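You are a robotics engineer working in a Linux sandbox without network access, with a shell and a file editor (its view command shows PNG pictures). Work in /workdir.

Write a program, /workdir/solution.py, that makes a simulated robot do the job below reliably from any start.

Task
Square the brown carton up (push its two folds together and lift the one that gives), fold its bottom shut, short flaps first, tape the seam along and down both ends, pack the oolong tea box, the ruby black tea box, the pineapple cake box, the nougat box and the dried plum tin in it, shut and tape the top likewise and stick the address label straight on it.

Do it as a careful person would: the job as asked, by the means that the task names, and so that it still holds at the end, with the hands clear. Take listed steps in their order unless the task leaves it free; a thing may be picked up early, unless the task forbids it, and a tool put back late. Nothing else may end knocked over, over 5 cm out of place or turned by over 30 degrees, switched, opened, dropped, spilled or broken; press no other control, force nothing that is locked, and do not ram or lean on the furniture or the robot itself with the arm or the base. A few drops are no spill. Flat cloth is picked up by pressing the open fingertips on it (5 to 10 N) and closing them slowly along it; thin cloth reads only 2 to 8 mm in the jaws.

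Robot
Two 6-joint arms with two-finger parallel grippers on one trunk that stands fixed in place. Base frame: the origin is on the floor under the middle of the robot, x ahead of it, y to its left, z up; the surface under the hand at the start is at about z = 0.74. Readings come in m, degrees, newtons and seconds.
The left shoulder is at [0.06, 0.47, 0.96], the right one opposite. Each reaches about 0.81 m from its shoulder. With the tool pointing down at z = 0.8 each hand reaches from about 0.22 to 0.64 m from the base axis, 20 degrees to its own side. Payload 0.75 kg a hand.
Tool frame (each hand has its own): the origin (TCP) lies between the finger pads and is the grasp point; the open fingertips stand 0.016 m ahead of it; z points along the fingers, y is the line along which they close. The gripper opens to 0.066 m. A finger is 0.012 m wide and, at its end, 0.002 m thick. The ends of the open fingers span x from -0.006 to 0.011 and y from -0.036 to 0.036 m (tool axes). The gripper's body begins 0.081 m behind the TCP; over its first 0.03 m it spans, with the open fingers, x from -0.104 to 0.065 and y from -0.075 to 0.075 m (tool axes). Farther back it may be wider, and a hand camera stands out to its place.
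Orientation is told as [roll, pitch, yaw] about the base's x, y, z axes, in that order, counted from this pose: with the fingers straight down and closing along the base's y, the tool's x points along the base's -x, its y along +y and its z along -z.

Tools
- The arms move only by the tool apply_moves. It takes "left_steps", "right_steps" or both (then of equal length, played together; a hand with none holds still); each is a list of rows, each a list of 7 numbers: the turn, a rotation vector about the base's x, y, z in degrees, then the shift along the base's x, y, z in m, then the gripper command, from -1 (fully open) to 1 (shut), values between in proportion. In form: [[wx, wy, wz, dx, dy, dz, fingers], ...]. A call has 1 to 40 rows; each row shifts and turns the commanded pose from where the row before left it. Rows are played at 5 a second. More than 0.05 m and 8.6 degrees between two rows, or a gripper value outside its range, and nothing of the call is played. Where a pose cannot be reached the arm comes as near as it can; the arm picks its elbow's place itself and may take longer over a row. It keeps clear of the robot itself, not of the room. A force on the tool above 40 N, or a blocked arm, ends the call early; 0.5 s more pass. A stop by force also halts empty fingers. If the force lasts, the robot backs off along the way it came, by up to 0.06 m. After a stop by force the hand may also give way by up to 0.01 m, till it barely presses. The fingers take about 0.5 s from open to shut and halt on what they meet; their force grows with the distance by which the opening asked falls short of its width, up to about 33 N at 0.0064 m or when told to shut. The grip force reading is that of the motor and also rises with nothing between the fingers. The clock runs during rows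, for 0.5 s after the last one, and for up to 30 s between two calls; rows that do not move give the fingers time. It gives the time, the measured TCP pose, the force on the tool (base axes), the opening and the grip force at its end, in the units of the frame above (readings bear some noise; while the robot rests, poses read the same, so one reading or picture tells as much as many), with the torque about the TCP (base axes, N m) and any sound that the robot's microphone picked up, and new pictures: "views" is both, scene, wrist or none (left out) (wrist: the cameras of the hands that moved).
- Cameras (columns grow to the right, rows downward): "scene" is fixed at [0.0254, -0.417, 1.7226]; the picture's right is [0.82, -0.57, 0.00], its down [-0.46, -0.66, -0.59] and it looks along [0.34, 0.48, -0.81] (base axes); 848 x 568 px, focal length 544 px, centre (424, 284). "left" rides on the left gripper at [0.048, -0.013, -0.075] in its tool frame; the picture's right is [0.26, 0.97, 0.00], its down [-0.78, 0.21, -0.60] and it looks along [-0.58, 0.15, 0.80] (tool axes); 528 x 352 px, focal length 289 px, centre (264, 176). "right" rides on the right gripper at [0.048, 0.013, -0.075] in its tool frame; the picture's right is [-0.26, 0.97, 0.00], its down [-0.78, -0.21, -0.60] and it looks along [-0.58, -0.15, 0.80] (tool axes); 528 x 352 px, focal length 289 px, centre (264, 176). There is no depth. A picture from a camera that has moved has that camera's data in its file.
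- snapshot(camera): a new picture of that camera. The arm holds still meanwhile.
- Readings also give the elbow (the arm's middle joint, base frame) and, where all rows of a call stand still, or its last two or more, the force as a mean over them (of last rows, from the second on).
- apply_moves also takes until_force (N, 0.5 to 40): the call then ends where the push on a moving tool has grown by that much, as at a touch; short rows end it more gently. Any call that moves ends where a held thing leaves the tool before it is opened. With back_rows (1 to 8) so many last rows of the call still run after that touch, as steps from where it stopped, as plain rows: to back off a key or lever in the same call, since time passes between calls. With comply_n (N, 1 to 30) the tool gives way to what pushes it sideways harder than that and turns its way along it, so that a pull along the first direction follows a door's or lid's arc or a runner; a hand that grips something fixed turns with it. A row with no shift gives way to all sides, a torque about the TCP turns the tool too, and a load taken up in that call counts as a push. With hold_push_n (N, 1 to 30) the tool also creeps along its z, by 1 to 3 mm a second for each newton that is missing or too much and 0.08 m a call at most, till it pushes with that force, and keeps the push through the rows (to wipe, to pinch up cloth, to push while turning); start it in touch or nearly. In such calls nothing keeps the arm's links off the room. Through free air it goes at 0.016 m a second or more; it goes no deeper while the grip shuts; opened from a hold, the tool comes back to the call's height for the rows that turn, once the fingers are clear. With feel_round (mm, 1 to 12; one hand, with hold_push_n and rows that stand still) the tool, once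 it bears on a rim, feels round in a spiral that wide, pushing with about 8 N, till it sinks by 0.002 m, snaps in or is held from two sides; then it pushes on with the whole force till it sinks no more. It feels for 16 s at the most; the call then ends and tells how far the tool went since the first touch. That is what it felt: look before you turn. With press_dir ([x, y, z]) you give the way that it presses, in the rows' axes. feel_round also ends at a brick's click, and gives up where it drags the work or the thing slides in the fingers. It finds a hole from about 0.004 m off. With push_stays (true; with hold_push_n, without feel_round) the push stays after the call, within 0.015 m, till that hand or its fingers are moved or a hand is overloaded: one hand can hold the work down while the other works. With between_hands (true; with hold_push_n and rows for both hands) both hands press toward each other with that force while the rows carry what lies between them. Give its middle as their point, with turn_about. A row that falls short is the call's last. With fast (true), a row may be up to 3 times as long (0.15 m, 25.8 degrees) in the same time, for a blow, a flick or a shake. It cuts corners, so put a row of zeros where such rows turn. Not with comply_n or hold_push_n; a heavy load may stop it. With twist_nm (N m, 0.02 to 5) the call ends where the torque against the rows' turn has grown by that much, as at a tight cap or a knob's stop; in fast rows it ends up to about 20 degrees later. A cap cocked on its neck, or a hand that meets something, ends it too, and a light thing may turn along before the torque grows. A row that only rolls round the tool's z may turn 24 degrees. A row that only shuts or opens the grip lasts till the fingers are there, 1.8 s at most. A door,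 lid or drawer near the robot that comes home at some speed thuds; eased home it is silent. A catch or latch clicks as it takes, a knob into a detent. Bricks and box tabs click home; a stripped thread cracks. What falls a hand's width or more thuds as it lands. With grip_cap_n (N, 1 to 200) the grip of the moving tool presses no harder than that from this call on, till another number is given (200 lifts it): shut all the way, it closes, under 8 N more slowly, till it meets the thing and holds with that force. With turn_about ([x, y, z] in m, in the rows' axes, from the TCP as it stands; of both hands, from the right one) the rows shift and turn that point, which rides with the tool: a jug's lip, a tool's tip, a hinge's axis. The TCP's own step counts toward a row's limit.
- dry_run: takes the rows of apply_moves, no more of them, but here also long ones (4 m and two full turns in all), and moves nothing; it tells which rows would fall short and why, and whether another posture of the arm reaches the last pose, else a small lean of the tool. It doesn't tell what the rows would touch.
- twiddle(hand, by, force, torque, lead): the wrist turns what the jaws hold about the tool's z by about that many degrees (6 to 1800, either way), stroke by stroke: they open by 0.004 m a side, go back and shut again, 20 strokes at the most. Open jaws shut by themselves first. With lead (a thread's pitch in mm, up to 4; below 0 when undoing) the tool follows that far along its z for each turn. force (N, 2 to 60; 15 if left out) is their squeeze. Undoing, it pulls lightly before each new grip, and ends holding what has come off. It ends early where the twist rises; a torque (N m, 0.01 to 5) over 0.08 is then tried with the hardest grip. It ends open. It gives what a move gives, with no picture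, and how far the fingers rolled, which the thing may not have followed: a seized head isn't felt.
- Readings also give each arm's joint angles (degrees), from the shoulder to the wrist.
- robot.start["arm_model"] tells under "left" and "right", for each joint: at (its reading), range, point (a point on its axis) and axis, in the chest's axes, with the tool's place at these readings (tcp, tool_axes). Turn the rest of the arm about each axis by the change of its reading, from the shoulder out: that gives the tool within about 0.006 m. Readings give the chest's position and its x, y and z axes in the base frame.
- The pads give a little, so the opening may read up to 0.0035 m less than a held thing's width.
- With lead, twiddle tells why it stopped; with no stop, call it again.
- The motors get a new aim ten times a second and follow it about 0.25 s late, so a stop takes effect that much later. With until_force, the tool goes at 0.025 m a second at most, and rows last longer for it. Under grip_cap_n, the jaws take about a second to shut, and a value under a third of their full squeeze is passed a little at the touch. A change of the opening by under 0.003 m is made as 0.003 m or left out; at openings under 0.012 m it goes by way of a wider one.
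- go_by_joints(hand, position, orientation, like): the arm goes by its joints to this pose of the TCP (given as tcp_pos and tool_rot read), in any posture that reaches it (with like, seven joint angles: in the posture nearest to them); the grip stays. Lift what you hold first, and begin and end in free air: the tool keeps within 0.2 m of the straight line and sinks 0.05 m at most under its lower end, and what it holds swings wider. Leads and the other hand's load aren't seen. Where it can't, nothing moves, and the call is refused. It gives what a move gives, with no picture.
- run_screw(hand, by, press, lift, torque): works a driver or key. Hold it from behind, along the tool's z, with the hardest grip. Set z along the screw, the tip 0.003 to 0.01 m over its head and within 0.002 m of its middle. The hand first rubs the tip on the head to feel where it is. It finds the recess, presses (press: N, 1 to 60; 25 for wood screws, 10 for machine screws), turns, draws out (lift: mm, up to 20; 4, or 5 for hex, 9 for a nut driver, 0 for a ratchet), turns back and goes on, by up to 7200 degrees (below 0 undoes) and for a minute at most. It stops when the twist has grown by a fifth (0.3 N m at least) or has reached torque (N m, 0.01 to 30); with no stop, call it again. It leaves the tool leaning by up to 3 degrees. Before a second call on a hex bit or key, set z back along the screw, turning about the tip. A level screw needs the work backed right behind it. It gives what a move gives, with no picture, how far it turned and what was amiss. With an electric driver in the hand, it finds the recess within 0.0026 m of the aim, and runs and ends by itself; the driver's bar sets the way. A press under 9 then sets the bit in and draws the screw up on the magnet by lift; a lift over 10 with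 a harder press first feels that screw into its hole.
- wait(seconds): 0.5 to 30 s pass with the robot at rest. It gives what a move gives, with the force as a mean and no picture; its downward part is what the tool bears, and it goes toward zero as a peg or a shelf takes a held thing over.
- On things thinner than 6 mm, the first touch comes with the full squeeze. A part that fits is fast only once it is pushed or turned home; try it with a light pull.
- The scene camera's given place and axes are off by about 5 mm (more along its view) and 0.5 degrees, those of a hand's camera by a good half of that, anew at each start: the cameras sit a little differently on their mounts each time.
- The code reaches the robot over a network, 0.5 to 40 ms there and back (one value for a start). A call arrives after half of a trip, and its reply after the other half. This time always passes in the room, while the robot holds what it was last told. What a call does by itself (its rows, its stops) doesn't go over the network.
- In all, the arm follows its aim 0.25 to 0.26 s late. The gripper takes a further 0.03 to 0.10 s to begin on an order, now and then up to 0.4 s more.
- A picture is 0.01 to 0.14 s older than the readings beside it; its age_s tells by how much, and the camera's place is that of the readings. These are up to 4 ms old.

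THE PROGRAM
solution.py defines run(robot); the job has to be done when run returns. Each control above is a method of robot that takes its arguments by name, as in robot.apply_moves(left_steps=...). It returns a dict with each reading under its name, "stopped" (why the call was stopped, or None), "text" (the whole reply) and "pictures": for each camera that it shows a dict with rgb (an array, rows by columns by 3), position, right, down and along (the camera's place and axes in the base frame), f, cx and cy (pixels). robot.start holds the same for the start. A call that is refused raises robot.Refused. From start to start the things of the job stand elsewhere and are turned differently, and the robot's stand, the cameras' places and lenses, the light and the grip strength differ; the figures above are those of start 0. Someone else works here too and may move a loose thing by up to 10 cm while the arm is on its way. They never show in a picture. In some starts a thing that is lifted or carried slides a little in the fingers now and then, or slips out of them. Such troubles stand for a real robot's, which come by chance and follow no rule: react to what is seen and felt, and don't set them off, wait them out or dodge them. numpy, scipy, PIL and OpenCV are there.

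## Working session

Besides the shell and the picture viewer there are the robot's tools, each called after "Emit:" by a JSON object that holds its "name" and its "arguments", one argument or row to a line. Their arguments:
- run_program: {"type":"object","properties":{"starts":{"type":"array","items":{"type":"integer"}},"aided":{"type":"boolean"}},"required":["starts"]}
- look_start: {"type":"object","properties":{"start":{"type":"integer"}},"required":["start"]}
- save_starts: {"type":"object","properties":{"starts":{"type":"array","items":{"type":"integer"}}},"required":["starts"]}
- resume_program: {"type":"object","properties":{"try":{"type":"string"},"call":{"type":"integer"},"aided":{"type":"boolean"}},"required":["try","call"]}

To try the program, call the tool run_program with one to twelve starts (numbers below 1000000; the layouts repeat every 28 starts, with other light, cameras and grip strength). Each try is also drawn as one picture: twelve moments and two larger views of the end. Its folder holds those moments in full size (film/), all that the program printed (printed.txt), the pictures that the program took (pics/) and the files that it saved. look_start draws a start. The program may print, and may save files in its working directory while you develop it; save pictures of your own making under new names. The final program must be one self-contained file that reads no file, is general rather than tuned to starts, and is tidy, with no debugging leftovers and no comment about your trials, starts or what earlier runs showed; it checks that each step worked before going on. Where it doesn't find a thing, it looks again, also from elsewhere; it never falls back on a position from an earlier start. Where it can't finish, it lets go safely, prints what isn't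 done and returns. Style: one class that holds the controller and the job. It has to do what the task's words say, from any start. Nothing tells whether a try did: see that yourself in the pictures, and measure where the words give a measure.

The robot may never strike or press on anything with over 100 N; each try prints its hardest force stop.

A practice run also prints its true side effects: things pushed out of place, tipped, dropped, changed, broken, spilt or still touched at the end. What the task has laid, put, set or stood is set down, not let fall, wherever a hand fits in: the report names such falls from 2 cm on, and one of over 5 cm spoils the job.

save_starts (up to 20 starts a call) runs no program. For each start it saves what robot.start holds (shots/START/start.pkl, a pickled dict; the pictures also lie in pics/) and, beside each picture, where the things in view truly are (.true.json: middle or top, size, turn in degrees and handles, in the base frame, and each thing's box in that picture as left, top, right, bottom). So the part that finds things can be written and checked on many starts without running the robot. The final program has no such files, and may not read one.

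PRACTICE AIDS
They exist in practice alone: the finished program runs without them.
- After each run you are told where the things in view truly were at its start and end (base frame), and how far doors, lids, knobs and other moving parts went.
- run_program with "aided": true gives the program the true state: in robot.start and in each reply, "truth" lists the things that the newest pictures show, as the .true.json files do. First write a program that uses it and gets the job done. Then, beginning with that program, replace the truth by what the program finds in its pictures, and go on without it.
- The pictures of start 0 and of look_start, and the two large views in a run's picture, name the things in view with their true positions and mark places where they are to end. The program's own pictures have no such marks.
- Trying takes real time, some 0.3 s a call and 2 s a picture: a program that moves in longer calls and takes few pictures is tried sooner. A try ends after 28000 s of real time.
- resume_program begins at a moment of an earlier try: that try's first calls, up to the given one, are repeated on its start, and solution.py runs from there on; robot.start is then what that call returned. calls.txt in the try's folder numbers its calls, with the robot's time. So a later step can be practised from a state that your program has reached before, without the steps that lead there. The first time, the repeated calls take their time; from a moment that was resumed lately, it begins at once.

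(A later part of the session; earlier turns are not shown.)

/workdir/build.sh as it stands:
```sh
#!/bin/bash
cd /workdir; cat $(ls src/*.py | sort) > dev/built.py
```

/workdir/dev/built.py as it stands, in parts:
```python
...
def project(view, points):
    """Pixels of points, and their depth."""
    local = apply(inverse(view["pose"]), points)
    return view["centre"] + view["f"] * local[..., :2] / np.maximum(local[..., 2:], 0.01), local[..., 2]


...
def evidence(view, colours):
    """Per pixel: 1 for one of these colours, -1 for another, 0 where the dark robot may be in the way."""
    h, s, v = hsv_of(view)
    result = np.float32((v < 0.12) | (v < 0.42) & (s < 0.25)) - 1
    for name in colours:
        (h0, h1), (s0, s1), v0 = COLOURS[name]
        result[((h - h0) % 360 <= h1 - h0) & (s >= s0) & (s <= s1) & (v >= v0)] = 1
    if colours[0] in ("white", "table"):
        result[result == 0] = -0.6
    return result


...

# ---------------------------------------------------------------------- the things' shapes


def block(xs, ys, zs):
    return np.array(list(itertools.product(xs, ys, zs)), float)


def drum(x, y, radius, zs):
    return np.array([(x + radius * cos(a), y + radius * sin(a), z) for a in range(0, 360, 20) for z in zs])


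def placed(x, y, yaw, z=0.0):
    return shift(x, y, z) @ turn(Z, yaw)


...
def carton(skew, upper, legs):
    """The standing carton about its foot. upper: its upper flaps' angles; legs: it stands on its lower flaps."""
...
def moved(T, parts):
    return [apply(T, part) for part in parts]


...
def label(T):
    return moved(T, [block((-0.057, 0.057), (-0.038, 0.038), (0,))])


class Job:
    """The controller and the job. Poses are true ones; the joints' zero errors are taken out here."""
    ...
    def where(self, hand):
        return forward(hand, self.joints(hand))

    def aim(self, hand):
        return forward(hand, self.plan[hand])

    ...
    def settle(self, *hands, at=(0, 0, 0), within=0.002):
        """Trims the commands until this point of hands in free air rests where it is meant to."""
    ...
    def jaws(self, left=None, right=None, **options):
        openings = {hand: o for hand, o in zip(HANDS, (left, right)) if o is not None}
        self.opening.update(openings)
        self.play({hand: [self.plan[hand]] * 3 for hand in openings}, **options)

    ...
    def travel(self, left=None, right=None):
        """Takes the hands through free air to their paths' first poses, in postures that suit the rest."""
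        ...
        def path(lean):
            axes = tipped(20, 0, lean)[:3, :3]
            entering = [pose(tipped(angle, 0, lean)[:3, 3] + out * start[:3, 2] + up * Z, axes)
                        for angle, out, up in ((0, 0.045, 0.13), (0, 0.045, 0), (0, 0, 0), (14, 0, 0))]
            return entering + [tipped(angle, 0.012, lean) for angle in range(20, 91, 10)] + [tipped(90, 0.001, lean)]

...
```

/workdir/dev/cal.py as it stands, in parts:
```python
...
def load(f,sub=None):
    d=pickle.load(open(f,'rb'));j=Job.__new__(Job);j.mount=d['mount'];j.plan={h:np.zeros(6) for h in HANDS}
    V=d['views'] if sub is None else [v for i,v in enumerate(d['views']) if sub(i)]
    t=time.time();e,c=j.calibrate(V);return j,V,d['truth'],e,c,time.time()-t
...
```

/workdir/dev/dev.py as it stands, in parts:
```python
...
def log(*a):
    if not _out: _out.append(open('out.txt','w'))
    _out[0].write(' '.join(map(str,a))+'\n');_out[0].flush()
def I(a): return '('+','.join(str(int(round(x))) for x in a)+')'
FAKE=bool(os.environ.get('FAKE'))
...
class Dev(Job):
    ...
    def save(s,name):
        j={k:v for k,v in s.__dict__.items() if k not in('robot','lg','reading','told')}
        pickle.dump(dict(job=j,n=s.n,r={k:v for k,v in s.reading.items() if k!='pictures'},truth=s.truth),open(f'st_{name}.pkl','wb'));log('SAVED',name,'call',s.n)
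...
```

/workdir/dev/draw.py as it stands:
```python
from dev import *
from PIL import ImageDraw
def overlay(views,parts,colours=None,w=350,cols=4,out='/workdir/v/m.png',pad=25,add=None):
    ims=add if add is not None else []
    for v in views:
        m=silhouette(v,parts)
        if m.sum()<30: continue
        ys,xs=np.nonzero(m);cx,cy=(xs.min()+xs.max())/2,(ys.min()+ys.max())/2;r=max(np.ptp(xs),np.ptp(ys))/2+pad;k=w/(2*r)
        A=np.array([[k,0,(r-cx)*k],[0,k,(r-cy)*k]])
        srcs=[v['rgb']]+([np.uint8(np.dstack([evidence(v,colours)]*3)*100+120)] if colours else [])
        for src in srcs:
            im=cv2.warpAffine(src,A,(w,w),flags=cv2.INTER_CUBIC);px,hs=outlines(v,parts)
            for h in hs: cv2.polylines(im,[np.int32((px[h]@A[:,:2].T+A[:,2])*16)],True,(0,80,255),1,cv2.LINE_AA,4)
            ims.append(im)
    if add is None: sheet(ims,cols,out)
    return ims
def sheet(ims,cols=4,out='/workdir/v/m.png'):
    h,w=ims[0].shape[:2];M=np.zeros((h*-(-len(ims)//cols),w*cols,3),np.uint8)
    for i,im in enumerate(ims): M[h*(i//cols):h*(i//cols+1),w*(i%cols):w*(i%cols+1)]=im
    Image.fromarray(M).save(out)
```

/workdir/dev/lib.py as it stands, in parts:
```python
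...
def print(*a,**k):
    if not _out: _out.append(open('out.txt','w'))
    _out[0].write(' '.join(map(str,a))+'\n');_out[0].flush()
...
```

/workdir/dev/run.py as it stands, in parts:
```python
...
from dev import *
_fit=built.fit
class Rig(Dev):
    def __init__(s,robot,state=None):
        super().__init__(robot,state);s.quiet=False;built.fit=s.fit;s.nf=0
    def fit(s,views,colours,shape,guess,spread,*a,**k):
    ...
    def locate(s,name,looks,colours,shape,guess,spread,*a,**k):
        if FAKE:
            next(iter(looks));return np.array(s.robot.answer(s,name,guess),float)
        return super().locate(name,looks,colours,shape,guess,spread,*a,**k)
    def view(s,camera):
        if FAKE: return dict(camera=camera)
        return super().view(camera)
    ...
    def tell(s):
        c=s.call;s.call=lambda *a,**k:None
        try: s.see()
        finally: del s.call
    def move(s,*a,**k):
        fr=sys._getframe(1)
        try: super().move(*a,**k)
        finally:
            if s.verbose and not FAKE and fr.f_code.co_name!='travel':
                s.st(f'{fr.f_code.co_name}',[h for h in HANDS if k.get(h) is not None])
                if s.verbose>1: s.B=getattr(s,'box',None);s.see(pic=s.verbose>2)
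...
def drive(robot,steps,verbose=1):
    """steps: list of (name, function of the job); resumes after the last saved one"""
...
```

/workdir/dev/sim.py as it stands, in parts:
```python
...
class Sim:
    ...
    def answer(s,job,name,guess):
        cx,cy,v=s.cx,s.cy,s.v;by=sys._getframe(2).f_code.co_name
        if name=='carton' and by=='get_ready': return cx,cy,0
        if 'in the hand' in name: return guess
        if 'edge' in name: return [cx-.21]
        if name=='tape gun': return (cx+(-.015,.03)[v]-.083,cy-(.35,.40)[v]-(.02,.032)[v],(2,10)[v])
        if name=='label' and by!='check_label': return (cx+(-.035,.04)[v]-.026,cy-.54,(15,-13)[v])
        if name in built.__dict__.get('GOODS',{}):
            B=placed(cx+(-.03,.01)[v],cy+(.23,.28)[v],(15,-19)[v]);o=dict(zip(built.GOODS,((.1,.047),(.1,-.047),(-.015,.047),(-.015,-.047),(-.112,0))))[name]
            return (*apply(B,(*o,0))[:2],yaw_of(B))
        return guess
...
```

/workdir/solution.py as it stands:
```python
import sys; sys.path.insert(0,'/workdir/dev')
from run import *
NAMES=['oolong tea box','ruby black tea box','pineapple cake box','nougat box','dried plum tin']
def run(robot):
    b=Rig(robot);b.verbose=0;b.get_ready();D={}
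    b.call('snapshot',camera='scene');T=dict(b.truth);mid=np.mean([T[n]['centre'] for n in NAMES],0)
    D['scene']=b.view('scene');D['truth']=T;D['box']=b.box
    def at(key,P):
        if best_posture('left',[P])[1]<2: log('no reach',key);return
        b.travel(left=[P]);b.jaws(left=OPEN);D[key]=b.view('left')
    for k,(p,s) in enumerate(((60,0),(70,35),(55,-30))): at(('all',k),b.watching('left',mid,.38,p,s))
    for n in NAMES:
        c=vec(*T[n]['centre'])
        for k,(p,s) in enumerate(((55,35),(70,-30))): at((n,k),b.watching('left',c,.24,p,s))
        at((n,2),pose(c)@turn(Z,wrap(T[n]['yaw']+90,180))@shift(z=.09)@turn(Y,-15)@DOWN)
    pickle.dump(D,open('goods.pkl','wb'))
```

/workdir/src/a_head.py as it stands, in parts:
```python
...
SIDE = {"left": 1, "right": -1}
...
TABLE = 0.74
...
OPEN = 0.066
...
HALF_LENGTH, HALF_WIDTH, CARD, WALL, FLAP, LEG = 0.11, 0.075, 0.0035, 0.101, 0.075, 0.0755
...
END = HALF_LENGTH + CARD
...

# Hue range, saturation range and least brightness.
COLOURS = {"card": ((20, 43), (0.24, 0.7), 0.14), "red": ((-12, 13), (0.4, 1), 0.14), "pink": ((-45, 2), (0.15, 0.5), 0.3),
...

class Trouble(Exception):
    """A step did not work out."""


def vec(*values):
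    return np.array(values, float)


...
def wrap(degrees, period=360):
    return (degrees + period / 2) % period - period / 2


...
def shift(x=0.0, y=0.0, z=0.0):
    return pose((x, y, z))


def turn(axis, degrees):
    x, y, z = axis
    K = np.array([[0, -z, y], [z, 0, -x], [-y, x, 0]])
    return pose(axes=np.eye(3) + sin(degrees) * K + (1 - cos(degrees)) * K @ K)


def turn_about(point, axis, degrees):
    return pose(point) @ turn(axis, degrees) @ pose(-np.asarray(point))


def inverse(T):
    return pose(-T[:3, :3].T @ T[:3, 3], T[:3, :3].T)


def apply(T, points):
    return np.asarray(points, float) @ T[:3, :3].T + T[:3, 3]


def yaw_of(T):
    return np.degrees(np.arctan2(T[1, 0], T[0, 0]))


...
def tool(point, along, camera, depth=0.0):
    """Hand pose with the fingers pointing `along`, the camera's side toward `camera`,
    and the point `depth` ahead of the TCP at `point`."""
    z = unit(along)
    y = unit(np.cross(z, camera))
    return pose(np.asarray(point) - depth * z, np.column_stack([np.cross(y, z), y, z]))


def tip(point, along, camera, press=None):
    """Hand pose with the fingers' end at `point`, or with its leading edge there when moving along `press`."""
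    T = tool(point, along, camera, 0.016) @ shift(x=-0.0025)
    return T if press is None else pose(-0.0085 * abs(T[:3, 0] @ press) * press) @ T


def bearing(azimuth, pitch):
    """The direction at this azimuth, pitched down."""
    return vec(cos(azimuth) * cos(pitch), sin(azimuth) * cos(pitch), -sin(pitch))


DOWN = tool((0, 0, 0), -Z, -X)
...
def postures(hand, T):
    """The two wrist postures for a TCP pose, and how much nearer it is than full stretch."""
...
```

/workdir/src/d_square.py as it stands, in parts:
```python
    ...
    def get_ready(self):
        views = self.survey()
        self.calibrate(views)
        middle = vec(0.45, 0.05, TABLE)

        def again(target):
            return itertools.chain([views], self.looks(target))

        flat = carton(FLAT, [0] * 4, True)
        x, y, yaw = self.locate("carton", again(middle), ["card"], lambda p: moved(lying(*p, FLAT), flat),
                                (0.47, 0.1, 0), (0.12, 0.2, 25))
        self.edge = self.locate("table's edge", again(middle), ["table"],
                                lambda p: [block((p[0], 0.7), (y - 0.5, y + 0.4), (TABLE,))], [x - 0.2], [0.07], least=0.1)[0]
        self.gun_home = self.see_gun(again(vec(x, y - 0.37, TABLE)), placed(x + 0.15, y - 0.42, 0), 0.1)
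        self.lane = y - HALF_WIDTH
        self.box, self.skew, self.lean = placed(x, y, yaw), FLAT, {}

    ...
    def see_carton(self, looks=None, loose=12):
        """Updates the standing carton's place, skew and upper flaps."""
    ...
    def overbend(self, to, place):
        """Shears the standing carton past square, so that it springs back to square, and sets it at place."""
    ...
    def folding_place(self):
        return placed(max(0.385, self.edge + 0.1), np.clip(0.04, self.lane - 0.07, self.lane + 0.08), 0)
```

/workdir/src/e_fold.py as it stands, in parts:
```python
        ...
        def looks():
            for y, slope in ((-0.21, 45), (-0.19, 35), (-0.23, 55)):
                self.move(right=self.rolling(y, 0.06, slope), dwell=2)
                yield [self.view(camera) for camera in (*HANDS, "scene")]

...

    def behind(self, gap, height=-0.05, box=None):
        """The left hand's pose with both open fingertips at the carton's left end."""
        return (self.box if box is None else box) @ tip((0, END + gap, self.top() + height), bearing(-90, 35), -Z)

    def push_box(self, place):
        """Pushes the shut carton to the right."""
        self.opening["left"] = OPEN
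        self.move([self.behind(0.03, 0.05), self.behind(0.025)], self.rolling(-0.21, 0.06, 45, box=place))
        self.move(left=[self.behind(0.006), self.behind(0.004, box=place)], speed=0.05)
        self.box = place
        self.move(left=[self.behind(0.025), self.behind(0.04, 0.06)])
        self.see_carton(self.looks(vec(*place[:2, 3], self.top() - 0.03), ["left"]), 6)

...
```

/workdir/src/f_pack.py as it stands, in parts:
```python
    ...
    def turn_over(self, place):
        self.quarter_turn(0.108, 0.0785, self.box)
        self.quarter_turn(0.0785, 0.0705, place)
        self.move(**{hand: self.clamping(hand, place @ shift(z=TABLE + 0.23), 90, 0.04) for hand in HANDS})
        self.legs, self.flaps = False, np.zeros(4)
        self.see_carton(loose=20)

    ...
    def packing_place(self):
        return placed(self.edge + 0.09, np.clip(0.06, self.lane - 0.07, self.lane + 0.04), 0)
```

View /workdir/v/m.png

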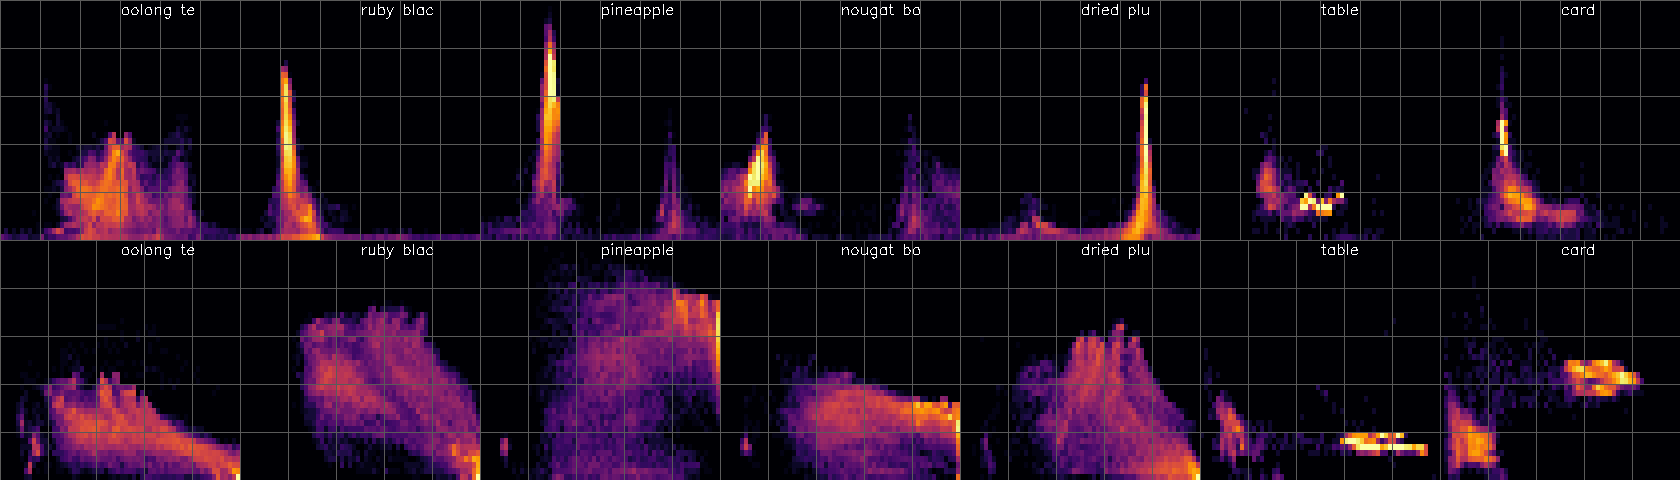

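```bash
cd /workdir; python3 - <<'P'
s=open('src/a_head.py').read()
a=s.index("# Hue range, sat");b=s.index("class Trouble")
s=s[:a]+'''# Ranges of hue, saturation and brightness.
COLOURS = {"card": (20, 43, 0.24, 0.7, 0.14, 1), "red": (-12, 13, 0.4, 1, 0.14, 1), "pink": (-50, 6, 0.14, 0.38, 0.35, 1),
           "green": (75, 175, 0.2, 1, 0.2, 0.56), "yellow": (38, 62, 0.52, 1, 0.25, 1), "blue": (200, 245, 0.25, 1, 0.2, 1),
           "amber": (13, 43, 0.2, 1, 0.14, 1), "white": (0, 360, 0, 0.09, 0.58, 1), "table": (80, 185, 0.085, 0.28, 0.4, 1)}
# The goods: colour, length, width, height, and place in the carton.
GOODS = {"oolong tea box": ("green", (0.09, 0.052, 0.038), (0.043, -0.052)),
         "ruby black tea box": ("red", (0.09, 0.052, 0.038), (0.043, 0.052)),
         "pineapple cake box": ("yellow", (0.068, 0.052, 0.034), (-0.042, -0.069)),
         "nougat box": ("pink", (0.068, 0.052, 0.034), (-0.042, 0.006)),
         "dried plum tin": ("blue", (0.055, 0.055, 0.038), (-0.04, 0.075))}
BOARD = TABLE + 0.007


'''+s[b:]
open('src/a_head.py','w').write(s)
s=open('src/b_wfit.py').read()
s=s.replace('''        (h0, h1), (s0, s1), v0 = COLOURS[name]
        result[((h - h0) % 360 <= h1 - h0) & (s >= s0) & (s <= s1) & (v >= v0)] = 1''','''        h0, h1, s0, s1, v0, v1 = COLOURS[name]
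        result[((h - h0) % 360 <= h1 - h0) & (s >= s0) & (s <= s1) & (v >= v0) & (v <= v1)] = 1''')
s=s.replace('''# ---------------------------------------------------------------------- the things' shapes
''','''def rim(length, width):
    """Points round a box's or, where length and width are the same, a tin's outline, and the way out at each."""
    if length == width:
        out = np.array([bearing(a, 0) for a in range(0, 360, 9)])
        return out * length / 2, out
    out = np.repeat([X, Y, -X, -Y], 10, 0)
    return (out + np.tile(np.linspace(-0.9, 0.9, 10), 4)[:, None] * np.cross(Z, out)) * (length / 2, width / 2, 0), out


def match(views, colour, size, floor, guess, spread):
    """Place and turn, within guess +- spread, of a printed box or tin that stands on this floor: where its colour lies
    and its edges fall on the pictures' edges. Also returns how well colour and edges agree."""
    outline, out = rim(*size[:2])
    top, random = size[2] * Z, np.random.default_rng(0)
    images = [(np.float32(evidence(view, [colour]) > 0), np.log(np.float32(view["rgb"]) + 40)) for view in views]

    def seen(view, image, places, points):
        flat = places[:, :1] + 1j * places[:, 1:2] + np.exp(1j * np.radians(places[:, 2:])) * (points[:, 0] + 1j * points[:, 1])
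        pixels = project(view, np.dstack([flat.real, flat.imag, 0 * flat.real + floor + points[:, 2]]))[0]
        return cv2.remap(image, np.float32(pixels), None, cv2.INTER_LINEAR, borderMode=cv2.BORDER_REPLICATE)

    def scores(places, step):
        tint, edges = np.zeros((2, len(places)))
        for view, (own, light) in zip(views, images):
            eye = apply(inverse(placed(*places[0], floor)), view["pose"][:3, 3])
            facing, gap = ((eye - outline) * out).sum(1) > 0, max(step, 1.1 * np.linalg.norm(eye) / view["f"])
            inside = np.r_[0.85 * outline + top, 0.5 * outline[::2] + top, outline[facing] + top / 2]
            around = outline + 0.008 * out + ~facing[:, None] * top
            tint += seen(view, own, places, inside).mean(1) - seen(view, own, places, around).mean(1)
            line, way = np.r_[outline + top, outline[facing]], gap * np.r_[out, out[facing]]
            inner, outer = (seen(view, light, places, line + side * way) for side in (-1, 1))
            lit = np.minimum(inner.max(2), outer.max(2)) > np.log(80)
            edges += np.where(lit, np.tanh(np.linalg.norm(inner - outer, axis=2) / 0.45), 0.3).mean(1)
        return tint / len(views), edges / len(views)

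    best, spread = np.array([guess], float), np.array(spread, float)
    for count, width, step, weight in ((5000, spread, 0.004, 0), (3000, (0.018, 0.018, 18), 0.0025, 1),
                                       (1500, (0.004, 0.004, 5), 0.0012, 2), (500, (0.001, 0.001, 1.5), 0.001, 2)):
        places = np.r_[best, best[random.integers(len(best), size=count)] + width * random.uniform(-1, 1, (count, 3))]
        tint, edges = scores(places, step)
        order = np.argsort(-tint - weight * edges)
        best = places[order[:8]]
    return best[0], tint[order[0]], edges[order[0]]


# ---------------------------------------------------------------------- the things' shapes
''')
open('src/b_wfit.py','w').write(s)
P
./build.sh; cat > dev/gtest.py <<'P'
import sys;sys.path.insert(0,'/workdir/dev')
from draw import *
import built
def shape(n,p):
    l,w,h=GOODS[n][1];return moved(placed(*p,.747),[drum(0,0,l/2,(0,h)) if 'tin' in n else block((-l/2,l/2),(-.026,.026),(0,h))])
DS={s:pickle.load(open(f'/workdir/runs/085_start{s}/goods.pkl','rb')) for s in (1,2,3,5,9,16)}
OFF={1:(3,0),2:(2,1),3:(-8,6),5:(3,-1),9:(-6,2),16:(0,1)}
def test(sel,spread,off,ims=None,starts=DS):
    for s in starts:
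        D=DS[s];o=f'{s:2d} '
        for n in GOODS:
            t=D['truth'][n];tr=vec(*(t['centre'][:2]+vec(*OFF[s])/1000),wrap(t['yaw']+90,180));views=[D[k] for k in sel(n)]
            p,c,q=built.match(views,*GOODS[n][:2],BOARD,tr+off,spread);e=p-tr;e[2]=wrap(e[2],180)*('tin' not in n)
            o+=f'{I(e*(1000,1000,1)):11s} {c:.2f} {q:.2f} | '
            if ims is not None: overlay(views,shape(n,p),None,add=ims,w=200,pad=12)
        print(o)
if __name__=='__main__':
    print('coarse');test(lambda n:['scene',('all',0)],(.2,.2,40),vec(.05,-.06,10))
    print('two close');test(lambda n:[(n,0),(n,1)],(.03,.03,20),vec(.005,-.006,3))
    print('one close+scene');test(lambda n:[(n,0),'scene'],(.1,.1,30),vec(.005,-.006,3))
P
time python3 dev/gtest.py
```

```text
coarse
 1 (0,1,0)     0.57 0.73 | (0,1,1)     0.39 0.81 | (0,1,2)     0.61 0.76 | (0,0,0)     0.71 0.68 | (-1,0,0)    0.51 0.75 | 
 2 (-1,0,1)    0.52 0.76 | (0,0,1)     0.47 0.75 | (0,0,1)     0.65 0.75 | (1,0,0)     0.66 0.69 | (1,0,0)     0.55 0.75 | 
 3 (-3,3,1)    0.55 0.70 | (0,3,1)     0.21 0.71 | (-2,0,0)    0.70 0.81 | (1,-1,0)    0.46 0.69 | (0,-2,0)    0.55 0.71 | 
 5 (0,-1,0)    0.53 0.77 | (1,-1,0)    0.33 0.75 | (1,-1,0)    0.34 0.56 | (0,0,0)     0.41 0.57 | (0,0,0)     0.39 0.60 | 
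 9 (-1,1,-1)   0.24 0.73 | (-1,0,0)    0.50 0.76 | (-1,-1,1)   0.52 0.75 | (0,0,0)     0.73 0.69 | (0,-1,0)    0.47 0.75 | 
16 (3,0,1)     0.36 0.78 | (3,2,1)     0.61 0.81 | (2,1,1)     0.48 0.76 | (2,0,1)     0.66 0.72 | (2,1,0)     0.45 0.76 | 
two close
 1 (-1,1,1)    0.25 0.68 | (0,0,0)     0.27 0.65 | (-1,1,0)    0.42 0.70 | (-1,0,1)    0.50 0.58 | (-1,0,0)    0.41 0.79 | 
 2 (0,1,1)     0.48 0.52 | (1,1,0)     0.27 0.53 | (0,0,1)     0.54 0.63 | (1,0,0)     0.45 0.49 | (0,0,0)     0.38 0.75 | 
 3 (-3,2,0)    0.19 0.44 | (2,2,0)     0.30 0.44 | (2,0,1)     0.35 0.56 | (3,-1,-1)   0.37 0.51 | (-1,-1,0)   0.45 0.72 | 
 5 (0,-1,0)    0.24 0.65 | (2,-1,0)    0.22 0.72 | (1,-1,-1)   0.29 0.61 | (-1,-1,0)   0.68 0.64 | (0,0,0)     0.62 0.75 | 
 9 (-2,1,0)    0.11 0.61 | (-1,1,0)    0.20 0.68 | (-1,0,0)    0.31 0.66 | (-1,0,0)    0.43 0.61 | (-1,0,0)    0.47 0.77 | 
16 (1,0,0)     0.39 0.56 | (2,3,0)     0.30 0.55 | (2,1,0)     0.57 0.67 | (2,0,0)     0.51 0.52 | (2,1,0)     0.42 0.74 | 
one close+scene
 1 (-2,1,0)    0.35 0.68 | (0,0,0)     0.45 0.77 | (-1,1,1)    0.41 0.70 | (0,0,2)     0.58 0.65 | (-1,0,0)    0.40 0.84 | 
 2 (-2,1,0)    0.48 0.67 | (2,0,0)     0.32 0.70 | (0,0,1)     0.54 0.69 | (3,-1,0)    0.51 0.62 | (0,0,0)     0.37 0.81 | 
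 3 (-3,2,0)    0.38 0.58 | (0,0,0)     0.30 0.64 | (-1,0,0)    0.47 0.73 | (1,-1,0)    0.38 0.65 | (-1,-1,0)   0.49 0.79 | 
 5 (1,-1,0)    0.25 0.68 | (2,-1,0)    0.37 0.77 | (1,0,0)     0.03 0.47 | (0,0,0)     0.44 0.57 | (0,0,0)     0.46 0.69 | 
 9 (-2,1,0)    0.32 0.71 | (1,1,0)     0.30 0.71 | (-1,0,0)    0.38 0.65 | (2,0,1)     0.55 0.66 | (0,-1,0)    0.41 0.81 | 
16 (2,3,1)     0.43 0.81 | (2,3,1)     0.43 0.78 | (2,2,1)     0.52 0.80 | (1,1,1)     0.53 0.69 | (2,2,0)     0.40 0.85 | 
real	0m26.531s
user	0m24.138s
sys	0m3.874s
```

```bash
cd /workdir; cat runs/058_start0/solution.py | head -60; cat runs/056_start0/solution.py | head -60; cut -c1-200 runs/058_start0/out.txt | head -50
```

```text
import sys; sys.path.insert(0,'/workdir/dev')
from steps import *
def run(robot):
    b=Dev(robot,'056_start0/st_off');b.see();H=.845
    b.go(left=shift(z=.04)@b.aim('left'));b.reach('right',pose((.35,-.4,1.05))@DOWN);b.see()
    def rel():
        b.call('snapshot',camera='scene');B=boxnow(b,H,shift(.339,0,0));t=b.truth['address label'];log('   label in box',I(apply(inverse(B),t['centre'])*1000),round(t['yaw']-yaw_of(B),1),t['foot_top_z'],'box',I(B[:3,3]*1000),round(yaw_of(B),1));return pose(t['centre'])@turn(Z,t['yaw']+90)
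    def drag(x,dx,dy,pen=.002):
        Lb=rel();b.opening['left']=.02
        p=lambda a,c,z:Lb@shift(x+a,c,z)@tip((0,0,0),bearing(180,40),-Z)@turn(Z,-45)@shift(y=-.011)
        b.reach('left',p(0,0,.03));b.settle('left');b.go('touch',left=p(0,0,-pen),speed=.02);b.go('drag',left=p(dx,dy,-pen),speed=.02);b.go(left=p(dx,dy,.03));rel()
    drag(-.04,0,.02);drag(.04,0,-.02)
    Lb=rel();b.opening['left']=0
    rub=lambda x,y,z:Lb@shift(x,y,z)@tip((0,0,0),bearing(180,55),-Z)
    b.reach('left',rub(0,0,.03))
    b.go('rub',left=[rub(0,0,-.003),rub(.05,0,-.003),rub(-.05,0,-.003),rub(-.05,0,.03)],speed=.04);rel()
    drag(-.04,0,.02);drag(.04,0,-.02)
    b.go(left=shift(0,.2,.1)@b.aim('left'));b.see(pic=True)
import sys; sys.path.insert(0,'/workdir/dev')
from steps import *
def run(robot):
    b=Dev(robot,'055_start0/st_lift');b.see();H=.845
    B=boxnow(b,H,shift(.339,-.002,0));Lb=B@shift(-.02,0,H)@turn(Z,93)
    grab=lambda d,z=0,x=0:Lb@shift(-.057+.010+x,.018,z)@tool((0,0,0),bearing(-40,18),-bearing(50,0),.008)@shift(z=-d)
    rub=lambda x,y,z:Lb@shift(x,y,z)@tip((0,0,0),bearing(180,55),-Z)
    b.opening['left']=0
    b.go('up',right=shift(z=.04)@b.aim('right'))
    b.go('over',right=grab(0,.10,.012));b.settle('right');b.see()
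    look=B@tool((0.0,.17,H+.07),bearing(-90,15),Z)
    b.reach('left',look);b.pic('left');b.save('over')
    for z,x in((.07,.012),(.055,.012),(.04,.008),(.025,.003),(.012,0),(.004,0)):
        b.go('down',right=grab(0,z,x),speed=.03);b.see();b.pic('left');log(b.truth['address label'])
    b.see(pic=True);b.save('laid')
    b.reach('left',rub(.03,0,.06),[rub(0,0,0)]);b.go('press',left=rub(.03,0,-.006),speed=.03);b.see()
    b.go('rub',left=rub(0,0,-.006),speed=.03);b.see(pic=True)
    b.jaws(right=.012);b.see();b.pic('right')
    b.go('out',right=grab(.015,.008),speed=.02);b.see();b.pic('right')
    b.go('out',right=grab(.04,.012),speed=.02);b.see(pic=True);b.pic('right')
    b.go('away',right=grab(.1,.05));b.see(pic=True);b.save('off');log(b.truth['address label'])
       Ktf=90 ftf=90 rtf=90 
[585] 890s reach r:(351,-395,1050) e(1,5,0) r(0,0,0) F(-5,-1,-3) w12 
   label in box (-16,1,845) -1.0 [0.845, 0.845] box (342,0,0) 0.0
[588] 892s reach l:(318,-33,893) e(1,0,0) r(0,0,0) F(1,0,2) w20 
[589] 894s touch l:(317,-36,871) e(0,-2,9) r(-1,0,0) F(1,1,10) w20 
[590] 896s drag l:(300,-34,871) e(2,-1,9) r(-1,0,0) F(4,-5,2) w20 
   label in box (-16,1,845) -1.0 [0.845, 0.845] box (342,0,0) 0.0
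   label in box (-16,1,845) -1.0 [0.845, 0.845] box (342,0,0) 0.0
[594] 898s reach l:(320,46,892) e(1,0,-2) r(0,0,0) F(4,-3,-2) w20 
[597] 902s touch l:(319,45,870) e(0,-2,9) r(-1,-1,0) F(-1,1,11) w19 
[598] 904s drag l:(339,43,870) e(0,-3,9) r(-1,0,0) F(-4,3,7) w20 
   label in box (-16,1,845) -1.0 [0.845, 0.845] box (342,0,0) 0.0
   label in box (-16,1,845) -1.0 [0.845, 0.845] box (342,0,0) 0.0
[602] 907s reach l:(325,9,891) e(-1,1,1) r(0,0,0) F(-3,4,0) w0 
[603] 913s rub l:(324,-42,892) e(-2,0,2) r(0,0,0) F(-1,0,-3) w0 
   label in box (-12,-48,845) 1.0 [0.845, 0.845] box (342,0,0) 0.0
   label in box (-12,-48,845) 1.0 [0.845, 0.845] box (342,0,0) 0.0
[606] 916s reach l:(321,-81,895) e(-2,1,2) r(0,0,0) F(1,-1,2) w20 
[608] 919s touch l:(325,-83,871) e(3,-1,10) r(-1,0,0) F(0,1,9) w20 
[609] 920s drag l:(306,-85,871) e(3,-2,10) r(-1,0,0) F(4,-5,2) w20 
   label in box (-12,-48,845) 1.0 [0.845, 0.845] box (342,0,0) 0.0
   label in box (-12,-48,845) 1.0 [0.845, 0.845] box (342,0,0) 0.0
[613] 923s reach l:(320,-2,891) e(-1,1,-3) r(0,0,0) F(4,-5,-2) w20 
[615] 926s touch l:(323,-6,870) e(1,-4,9) r(-1,0,0) F(0,2,10) w19 
[616] 927s drag l:(341,-7,870) e(-1,-5,9) r(-1,0,0) F(-4,3,8) w19 
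   label in box (-12,-48,845) 1.0 [0.845, 0.845] box (342,0,0) 0.0
       label(330,-48,845,1,0) ltf=90 nougat(310,-50,760,179,0) cake(314,-126,764,-178,0) 
```

```bash
cd /workdir; cat runs/055_start0/solution.py | head -40; python3 - <<'P'
import sys;sys.path.insert(0,'dev')
from draw import *
a=np.array(Image.open('runs/084_start0/p02__right.png'))[70:352,0:240][::-1,::-1]
b=np.array(Image.open('start0/pics/000_scene.png').convert('RGB'))
a=cv2.resize(a,(720,846),interpolation=cv2.INTER_CUBIC);b=cv2.resize(b[60:483,330:760],(860,846),interpolation=cv2.INTER_CUBIC)
Image.fromarray(np.hstack([a,b])).save('v/m.png')
P
```

```text
import sys; sys.path.insert(0,'/workdir/dev')
from steps import *
def run(robot):
    b=Dev(robot,'054_start0/st_home');b.see()
    t=b.truth['address label'];log(t);log(b.truth['label feeder'])
    Lb=pose(t['centre'])@turn(Z,t['yaw']+90)
    grab=lambda d,z=0:Lb@shift(-.057+.010,.018,z)@tool((0,0,0),bearing(-40,18),bearing(50,0)*CAM,.008)@shift(z=-d)
    b.opening['right']=.03
    b.go(right=shift(z=.1)@b.aim('right'))
    b.reach('right',grab(.08,.08),[grab(.06),grab(0),grab(0,.1)])
    b.go('near',right=grab(.06));b.settle('right');b.pic('right');b.see(pic=True)
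    b.go('near',right=grab(.03),speed=.04);b.settle('right');b.pic('right')
    b.go('in',right=grab(0),speed=.03);b.settle('right');b.pic('right');b.see(pic=True);b.save('in')
    b.jaws(right=0,grip_cap_n=200);b.st('grip',['right']);b.pic('right');b.see();b.save('grip')
    for k in (.01,.03,.06,.10):
        b.go('lift',right=shift(-.0,0,k)@grab(0),speed=.03);b.see(pic=True)
    b.pic('right');b.save('lift')
CAM=-1
```

View /workdir/v/m.png

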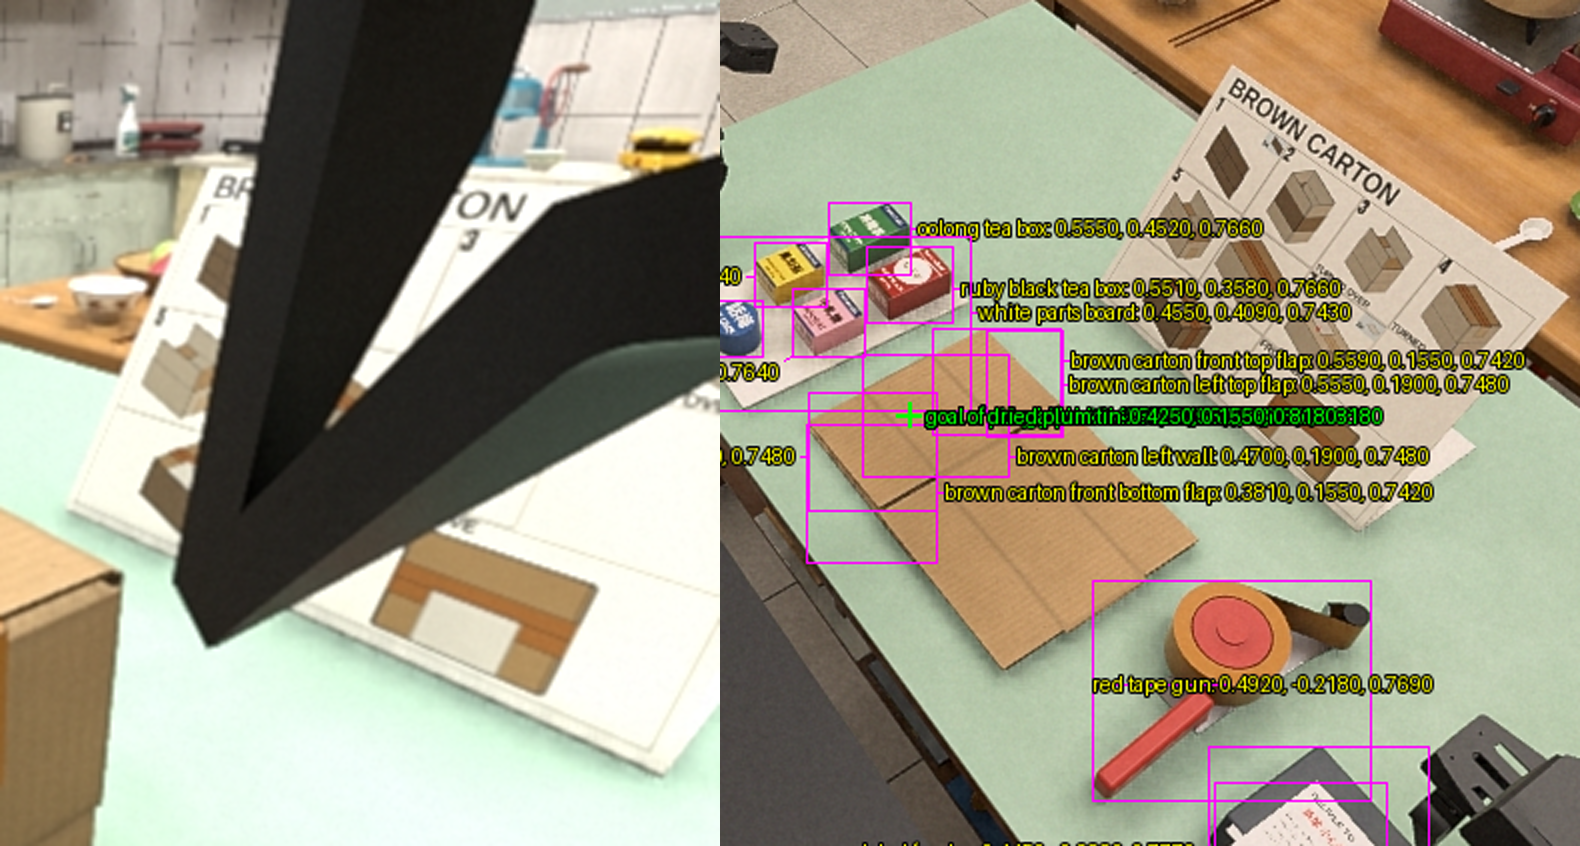

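```bash
cd /workdir; sed -i 's/"yellow": (38, 62, 0.52, 1, 0.25, 1)/"yellow": (35, 62, 0.55, 1, 0.25, 1)/' src/a_head.py
cat >> src/f_pack.py <<'P'

    def see_goods(self, name, looks, guess, spread):
        """The thing's place and turn, and its size as it stands. It is looked for upright first."""
        colour, (length, width, height), _ = GOODS[name]
        for more, views in enumerate(looks):
            for size in [(length, width, height), (length, height, width), (width, height, length)][:3 if more else 1]:
                place, tint, edges = match(views, colour, size, BOARD, guess, spread)
                if tint > 0.1 and edges > 0.5 and tint + edges > 0.72:
                    return vec(*place[:2], wrap(place[2], 180) * (size[0] != size[1])), size
        raise Trouble(f"the {name} is not to be seen")

    def pack(self, name):
        """Takes a thing by its long sides and sets it in its place, tilted so that the hand clears the walls."""
        x, y = GOODS[name][2]
        lean = min(17, 7 + 340 * abs(y))
        place, size = self.see_goods(name, self.looks(self.stock, ["left"]), (*self.stock[:2], 0), (0.22, 0.2, 90))
        self.see_carton(self.looks(apply(self.box, self.top() * Z), ["right"]), 4)
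        held = shift(z=size[2] - 0.006) @ turn(Y, -lean) @ DOWN

        def picking(back=0.0):
            return placed(*place, BOARD) @ held @ shift(z=-back)

        def setting(across, along, height):
            tilt = turn_about((-size[1] / 2 * np.sign(x), 0, 0), Y, -17 * np.sign(x))
            return self.box @ shift(across, along, BOARD + height) @ tilt @ turn(Z, 90 if y > 0.02 else -90) @ held

        middle = np.clip(y, -0.035, 0.052)
        way = [setting(0, middle, 0.15), setting(x / 2, middle, 0.05), setting(x, y, 0.02), setting(x, y, 0)]
        self.opening["left"] = OPEN
        self.travel(left=[picking(0.13), picking(), shift(z=0.16) @ picking(), *way])
        for _ in range(3):
            self.move(left=picking(0.05))
            self.settle("left")
            views = [self.view("left"), self.view("scene")]
            before, place = place, self.see_goods(name, [views, views], place, (0.11, 0.11, 25))[0]
            if np.linalg.norm(place[:2] - before[:2]) < 0.008:
                break
            self.move(left=shift(z=0.03) @ self.aim("left"))
        self.move(left=picking(0.04), speed=0.05)
        self.move(left=picking(), speed=0.06)
        self.jaws(left=0, grip_cap_n=16)
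        if abs(self.width("left") - size[1]) > 0.007:
            raise Trouble(f"the fingers missed the {name}")
        self.move(left=[shift(z=0.16) @ picking(), way[0]], spin=35)
        self.settle("left")
        self.move(left=way[1:], speed=0.06)
        self.jaws(left=self.width("left") + 0.009)
        self.move(left=[setting(x, y, 0.03), setting(x / 2, middle, 0.06), way[0]], speed=0.08)

    # ------------------------------------------------------------------ the job: labelling

    def see_label(self, looks, guess, spread):
        height = guess[2, 3]
        found = self.locate("label", looks, ["white"], lambda p: label(placed(*p, height)),
                            (*guess[:2, 3], yaw_of(guess)), spread, least=0.4)
        return placed(*found, height)

    @staticmethod
    def peeling(sheet, back=0.0, height=0.0, ahead=0.0):
        """The right hand's pose that pinches the label's near end, which juts out over the feeder."""
        return sheet @ tool((ahead - 0.048, 0.018, height), bearing(-40, 18), -bearing(50, 0), 0.011 + back)

    def take_label(self):
        sheet = self.see_label(self.looks(self.feeder[:3, 3], ["right"], 0.33), self.feeder, (0.08, 0.08, 25))
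        self.opening["right"] = 0.03
        self.travel(right=[self.peeling(sheet, 0.08, 0.08), self.peeling(sheet), self.peeling(sheet, 0, 0.1)])
        for _ in range(3):
            self.move(right=self.peeling(sheet, 0.04))
            self.settle("right")
            before, sheet = sheet, self.see_label(iter([[self.view("right"), self.view("scene")]]), sheet, (0.04, 0.04, 10))
            if np.linalg.norm(sheet[:3, 3] - before[:3, 3]) < 0.008:
                break
        self.move(right=self.peeling(sheet), speed=0.03)
        self.settle("right")
        self.jaws(right=0, grip_cap_n=200)
        self.move(right=self.peeling(sheet, 0, 0.06), speed=0.03)
        self.move(right=self.peeling(sheet, 0, 0.13))

    def stick_label(self):
        """Lays the label on the carton from its drooping end on, and rubs it down."""
        def rubbing(x, height):
            return sheet @ tip((x, 0, height), bearing(180, 55), -Z)

        self.see_carton(self.looks(apply(self.box, self.top() * Z), ["left"]), 4)
        sheet = self.box @ placed(-0.031, 0, 92, self.top())
        self.opening["left"] = 0
        self.travel(left=[rubbing(0.1, 0.1), rubbing(0, 0)])
        self.move(right=self.peeling(sheet, 0, 0.12, 0.012))
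        self.move(right=self.peeling(sheet, 0, 0.07, 0.012), speed=0.05)
        self.settle("right")
        self.move(right=[self.peeling(sheet, 0, *stop) for stop in ((0.04, 0.008), (0.025, 0.003), (0.012, 0), (0.005, 0))], speed=0.03)
        self.move(left=[rubbing(0.035, 0.04), rubbing(0.035, -0.007)], speed=0.04, dwell=3)
        self.jaws(right=0.012)
        self.move(right=[self.peeling(sheet, 0.015, 0.008), self.peeling(sheet, 0.04, 0.012)], speed=0.02)
        self.move(right=self.peeling(sheet, 0.1, 0.08))
        self.opening["right"] = OPEN
        self.travel(right=[self.behind(0.05, 0.06, hand="right"), self.behind(0.005, hand="right")])
        self.move(right=[self.behind(0.025, hand="right"), self.behind(0.005, hand="right")], speed=0.06)
        for self.opening["left"] in (0, 0.028, 0.056):
            self.move(left=[rubbing(0.04, 0.025), rubbing(0.045, -0.007), rubbing(-0.05, -0.007), rubbing(-0.05, 0.025)], speed=0.05)
        self.move(rubbing(0.1, 0.1), [self.behind(0.025, hand="right"), self.behind(0.05, 0.08, hand="right")])
        views = next(self.looks(sheet[:3, 3]))
        self.see_carton(iter([views]), 4)
        found = inverse(self.box) @ self.see_label(iter([views]), sheet, (0.03, 0.03, 15))
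        if abs(yaw_of(found) - 90) > 8 or abs(found[0, 3]) > HALF_WIDTH - 0.034:
            raise Trouble("the label sits askew")
P
python3 - <<'P'
s=open('/workdir/src/e_fold.py').read()
a=s.index("    def behind(self");b=s.index("    def push_box")
s=s[:a]+'''    def behind(self, gap, height=-0.05, box=None, hand="left"):
        """The hand's pose with both open fingertips at the carton's end on its side."""
        point = (0, SIDE[hand] * (END + gap), self.top() + height)
        return (self.box if box is None else box) @ tip(point, bearing(-90 * SIDE[hand], 35), -Z)

'''+s[b:]
open('/workdir/src/e_fold.py','w').write(s)
s=open('/workdir/src/d_square.py').read()
s=s.replace("        self.lane = y - HALF_WIDTH\n","        self.lane, self.stock, self.feeder = y - HALF_WIDTH, vec(x - 0.01, y + 0.26, BOARD), placed(x - 0.02, y - 0.54, 0, 0.815)\n")
open('/workdir/src/d_square.py','w').write(s)
s=open('/workdir/dev/run.py').read()
s=s.replace("    def view(s,camera):",'''    def see_goods(s,name,looks,guess,spread):
        if FAKE:
            next(iter(looks));p=s.robot.answer(s,name,guess);return vec(*p[:2],p[2]*('tin' not in name)),GOODS[name][1]
        return super().see_goods(name,looks,guess,spread)
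    def match(s,views,colour,size,floor,guess,spread):
        p,c,q=_match(views,colour,size,floor,guess,spread);s.nf+=1
        log(f'   fit{s.nf} {colour} n{len(views)} {I(vec(*size)*1000)} {I(p*(1000,1000,1))} c{c:.2f} q{q:.2f}');l,w,h=size
        pickle.dump(dict(views=views,colours=[colour],parts=moved(placed(*p,floor),[drum(0,0,l/2,(0,h)) if l==w else block((-l/2,l/2),(-w/2,w/2),(0,h))]),p=p,truth=s.truth),open(f'fit{s.nf:03d}.pkl','wb'))
        if s.truth: s.tell()
        return p,c,q
    def view(s,camera):''').replace("_fit=built.fit","_fit=built.fit;_match=built.match").replace("built.fit=s.fit;","built.fit=s.fit;built.match=s.match;")
open('/workdir/dev/run.py','w').write(s)
s=open('/workdir/dev/sim.py').read()
s=s.replace("if name=='label' and by!='check_label'","if name=='label' and sys._getframe(3).f_code.co_name=='take_label'")
open('/workdir/dev/sim.py','w').write(s)
P
cat > dev/drv_main.py <<'P'
import sys; sys.path.insert(0,'/workdir/dev')
from run import *
def patch(b):
    if not hasattr(b,'stock'): b.stock,b.feeder=vec(.46,.415,BOARD),placed(.45,-.385,0,.815)
STEPS=[('ready',Job.get_ready),('opened',Job.open_out),('stood',Job.stand_up),('square',lambda b:b.overbend(143,b.folding_place())),
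      ('short',Job.fold_short_flaps),('folded',Job.fold_long_flaps),('taped',Job.tape),
      ('turned',lambda b:(patch(b),b.turn_over(b.packing_place()))),('spread',Job.spread_flaps),
      *[(n.split()[0],lambda b,n=n:b.pack(n)) for n in GOODS],
      ('short2',Job.fold_short_flaps),('folded2',Job.fold_long_flaps),('taped2',Job.tape),('label',Job.take_label),('stuck',Job.stick_label)]
def run(robot):
    drive(robot,STEPS,dict(short2=2,folded2=2))
P
cp dev/drv_main.py solution.py; ./build.sh; python3 dev/sim.py
```

```text
0 (0.47, 0.155, 0) 797s 319 calls {'strip:1136l': (-2, '(-58,14,118,108,0,-82)')} [] 8 swings 
1 (0.42, 0.205, 0) 693s 281 calls {} ["FAILED taped2 Trouble('the left hand cannot reach') line [1180, 1136, 601]"] 6 swings 
2 (0.47, 0.205, 1) 806s 320 calls {'strip:1136l': (-2, '(-58,14,118,108,0,-82)')} [] 8 swings 
3 (0.52, 0.155, 0) 523s 214 calls {} ["FAILED dried Trouble('the left hand cannot reach') line [1285, 601]"] 6 swings 
4 (0.52, 0.155, 1) 525s 214 calls {} ["FAILED dried Trouble('the left hand cannot reach') line [1285, 601]"] 6 swings 
5 (0.42, 0.055, 1) 680s 276 calls {} ["FAILED taped2 Trouble('the left hand cannot reach') line [1180, 1136, 601]"] 6 swings 
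6 (0.47, 0.005, 0) 465s 186 calls {} ["FAILED pineapple Trouble('the left hand cannot reach') line [1285, 601]"] 4 swings 
7 (0.47, 0.005, 1) 464s 186 calls {} ["FAILED pineapple Trouble('the left hand cannot reach') line [1285, 601]"] 4 swings 
8 (0.42, 0.105, 0) 684s 276 calls {} ["FAILED taped2 Trouble('the left hand cannot reach') line [1180, 1136, 601]"] 8 swings 
```

```bash
cd /workdir; cat > /tmp/t.py <<'P'
import sys;sys.path.insert(0,'/workdir/dev')
from dev import *
for bx,by,sx,sy in ((.40,.06,.4,.41),(.35,-.03,.35,.24),(.30,.06,.33,.48)):
  B=placed(bx,by,0)
  for n,(c,size,(x,y)) in GOODS.items():
    lean=min(17,7+340*abs(y));held=shift(z=size[2]-.006)@turn(Y,-lean)@DOWN
    def setting(across, along, height):
        tilt = turn_about((-size[1] / 2 * np.sign(x), 0, 0), Y, -17 * np.sign(x))
        return B @ shift(across, along, BOARD + height) @ tilt @ turn(Z, 90 if y > 0.02 else -90) @ held
    m=np.clip(y,-.035,.052)
    print(bx,by,n[:6],[I(postures('left',T)[0][0]) for T in (placed(sx+.1,sy,0,BOARD)@held,setting(0,m,.15),setting(x,y,0))])
P
python3 /tmp/t.py
```

```text
0.4 0.06 oolong ['(-9,27,112,6,24,-14)', '(-55,26,80,4,50,36)', '(-52,46,76,4,35,38)']
0.4 0.06 ruby b ['(-9,27,112,6,24,-14)', '(-57,31,72,23,83,-153)', '(-53,48,72,26,66,-157)']
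0.4 0.06 pineap ['(-9,28,112,7,23,-15)', '(-44,47,44,-24,89,44)', '(-49,55,58,-26,67,49)']
0.4 0.06 nougat ['(-8,31,105,2,35,-10)', '(-42,44,48,-18,94,46)', '(-46,47,72,-20,67,52)']
0.4 0.06 dried  ['(-9,27,112,6,24,-14)', '(-46,58,23,0,123,-133)', '(-47,51,66,0,87,-134)']
0.35 -0.03 oolong ['(-35,30,108,20,30,-51)', '(-65,37,61,9,59,25)', '(-62,56,56,9,46,26)']
0.35 -0.03 ruby b ['(-35,30,108,20,30,-51)', '(-66,45,48,22,97,-158)', '(-62,59,50,23,80,-160)']
0.35 -0.03 pineap ['(-35,30,108,20,29,-51)', '(-53,64,11,-24,99,29)', '(-58,70,29,-24,76,34)']
0.35 -0.03 nougat ['(-33,32,102,8,38,-39)', '(-52,63,13,-20,107,31)', '(-56,55,56,-20,71,40)']
0.35 -0.03 dried  ['(-35,30,108,20,30,-51)', '(-55,64,11,-4,128,-144)', '(-57,61,46,-4,97,-144)']
0.3 0.06 oolong ['(2,19,129,-2,15,4)', '(-66,17,95,11,46,21)', '(-62,37,93,14,27,20)']
0.3 0.06 ruby b ['(2,19,129,-2,15,4)', '(-67,22,87,22,82,-165)', '(-63,39,90,26,62,-169)']
0.3 0.06 pineap ['(2,19,129,-2,14,4)', '(-52,30,75,-25,73,42)', '(-58,44,81,-30,53,47)']
0.3 0.06 nougat ['(2,21,123,-1,26,2)', '(-51,28,77,-19,79,42)', '(-55,37,93,-24,55,49)']
0.3 0.06 dried  ['(2,19,129,-2,15,4)', '(-54,35,65,-3,104,-141)', '(-56,40,88,-4,76,-142)']
```

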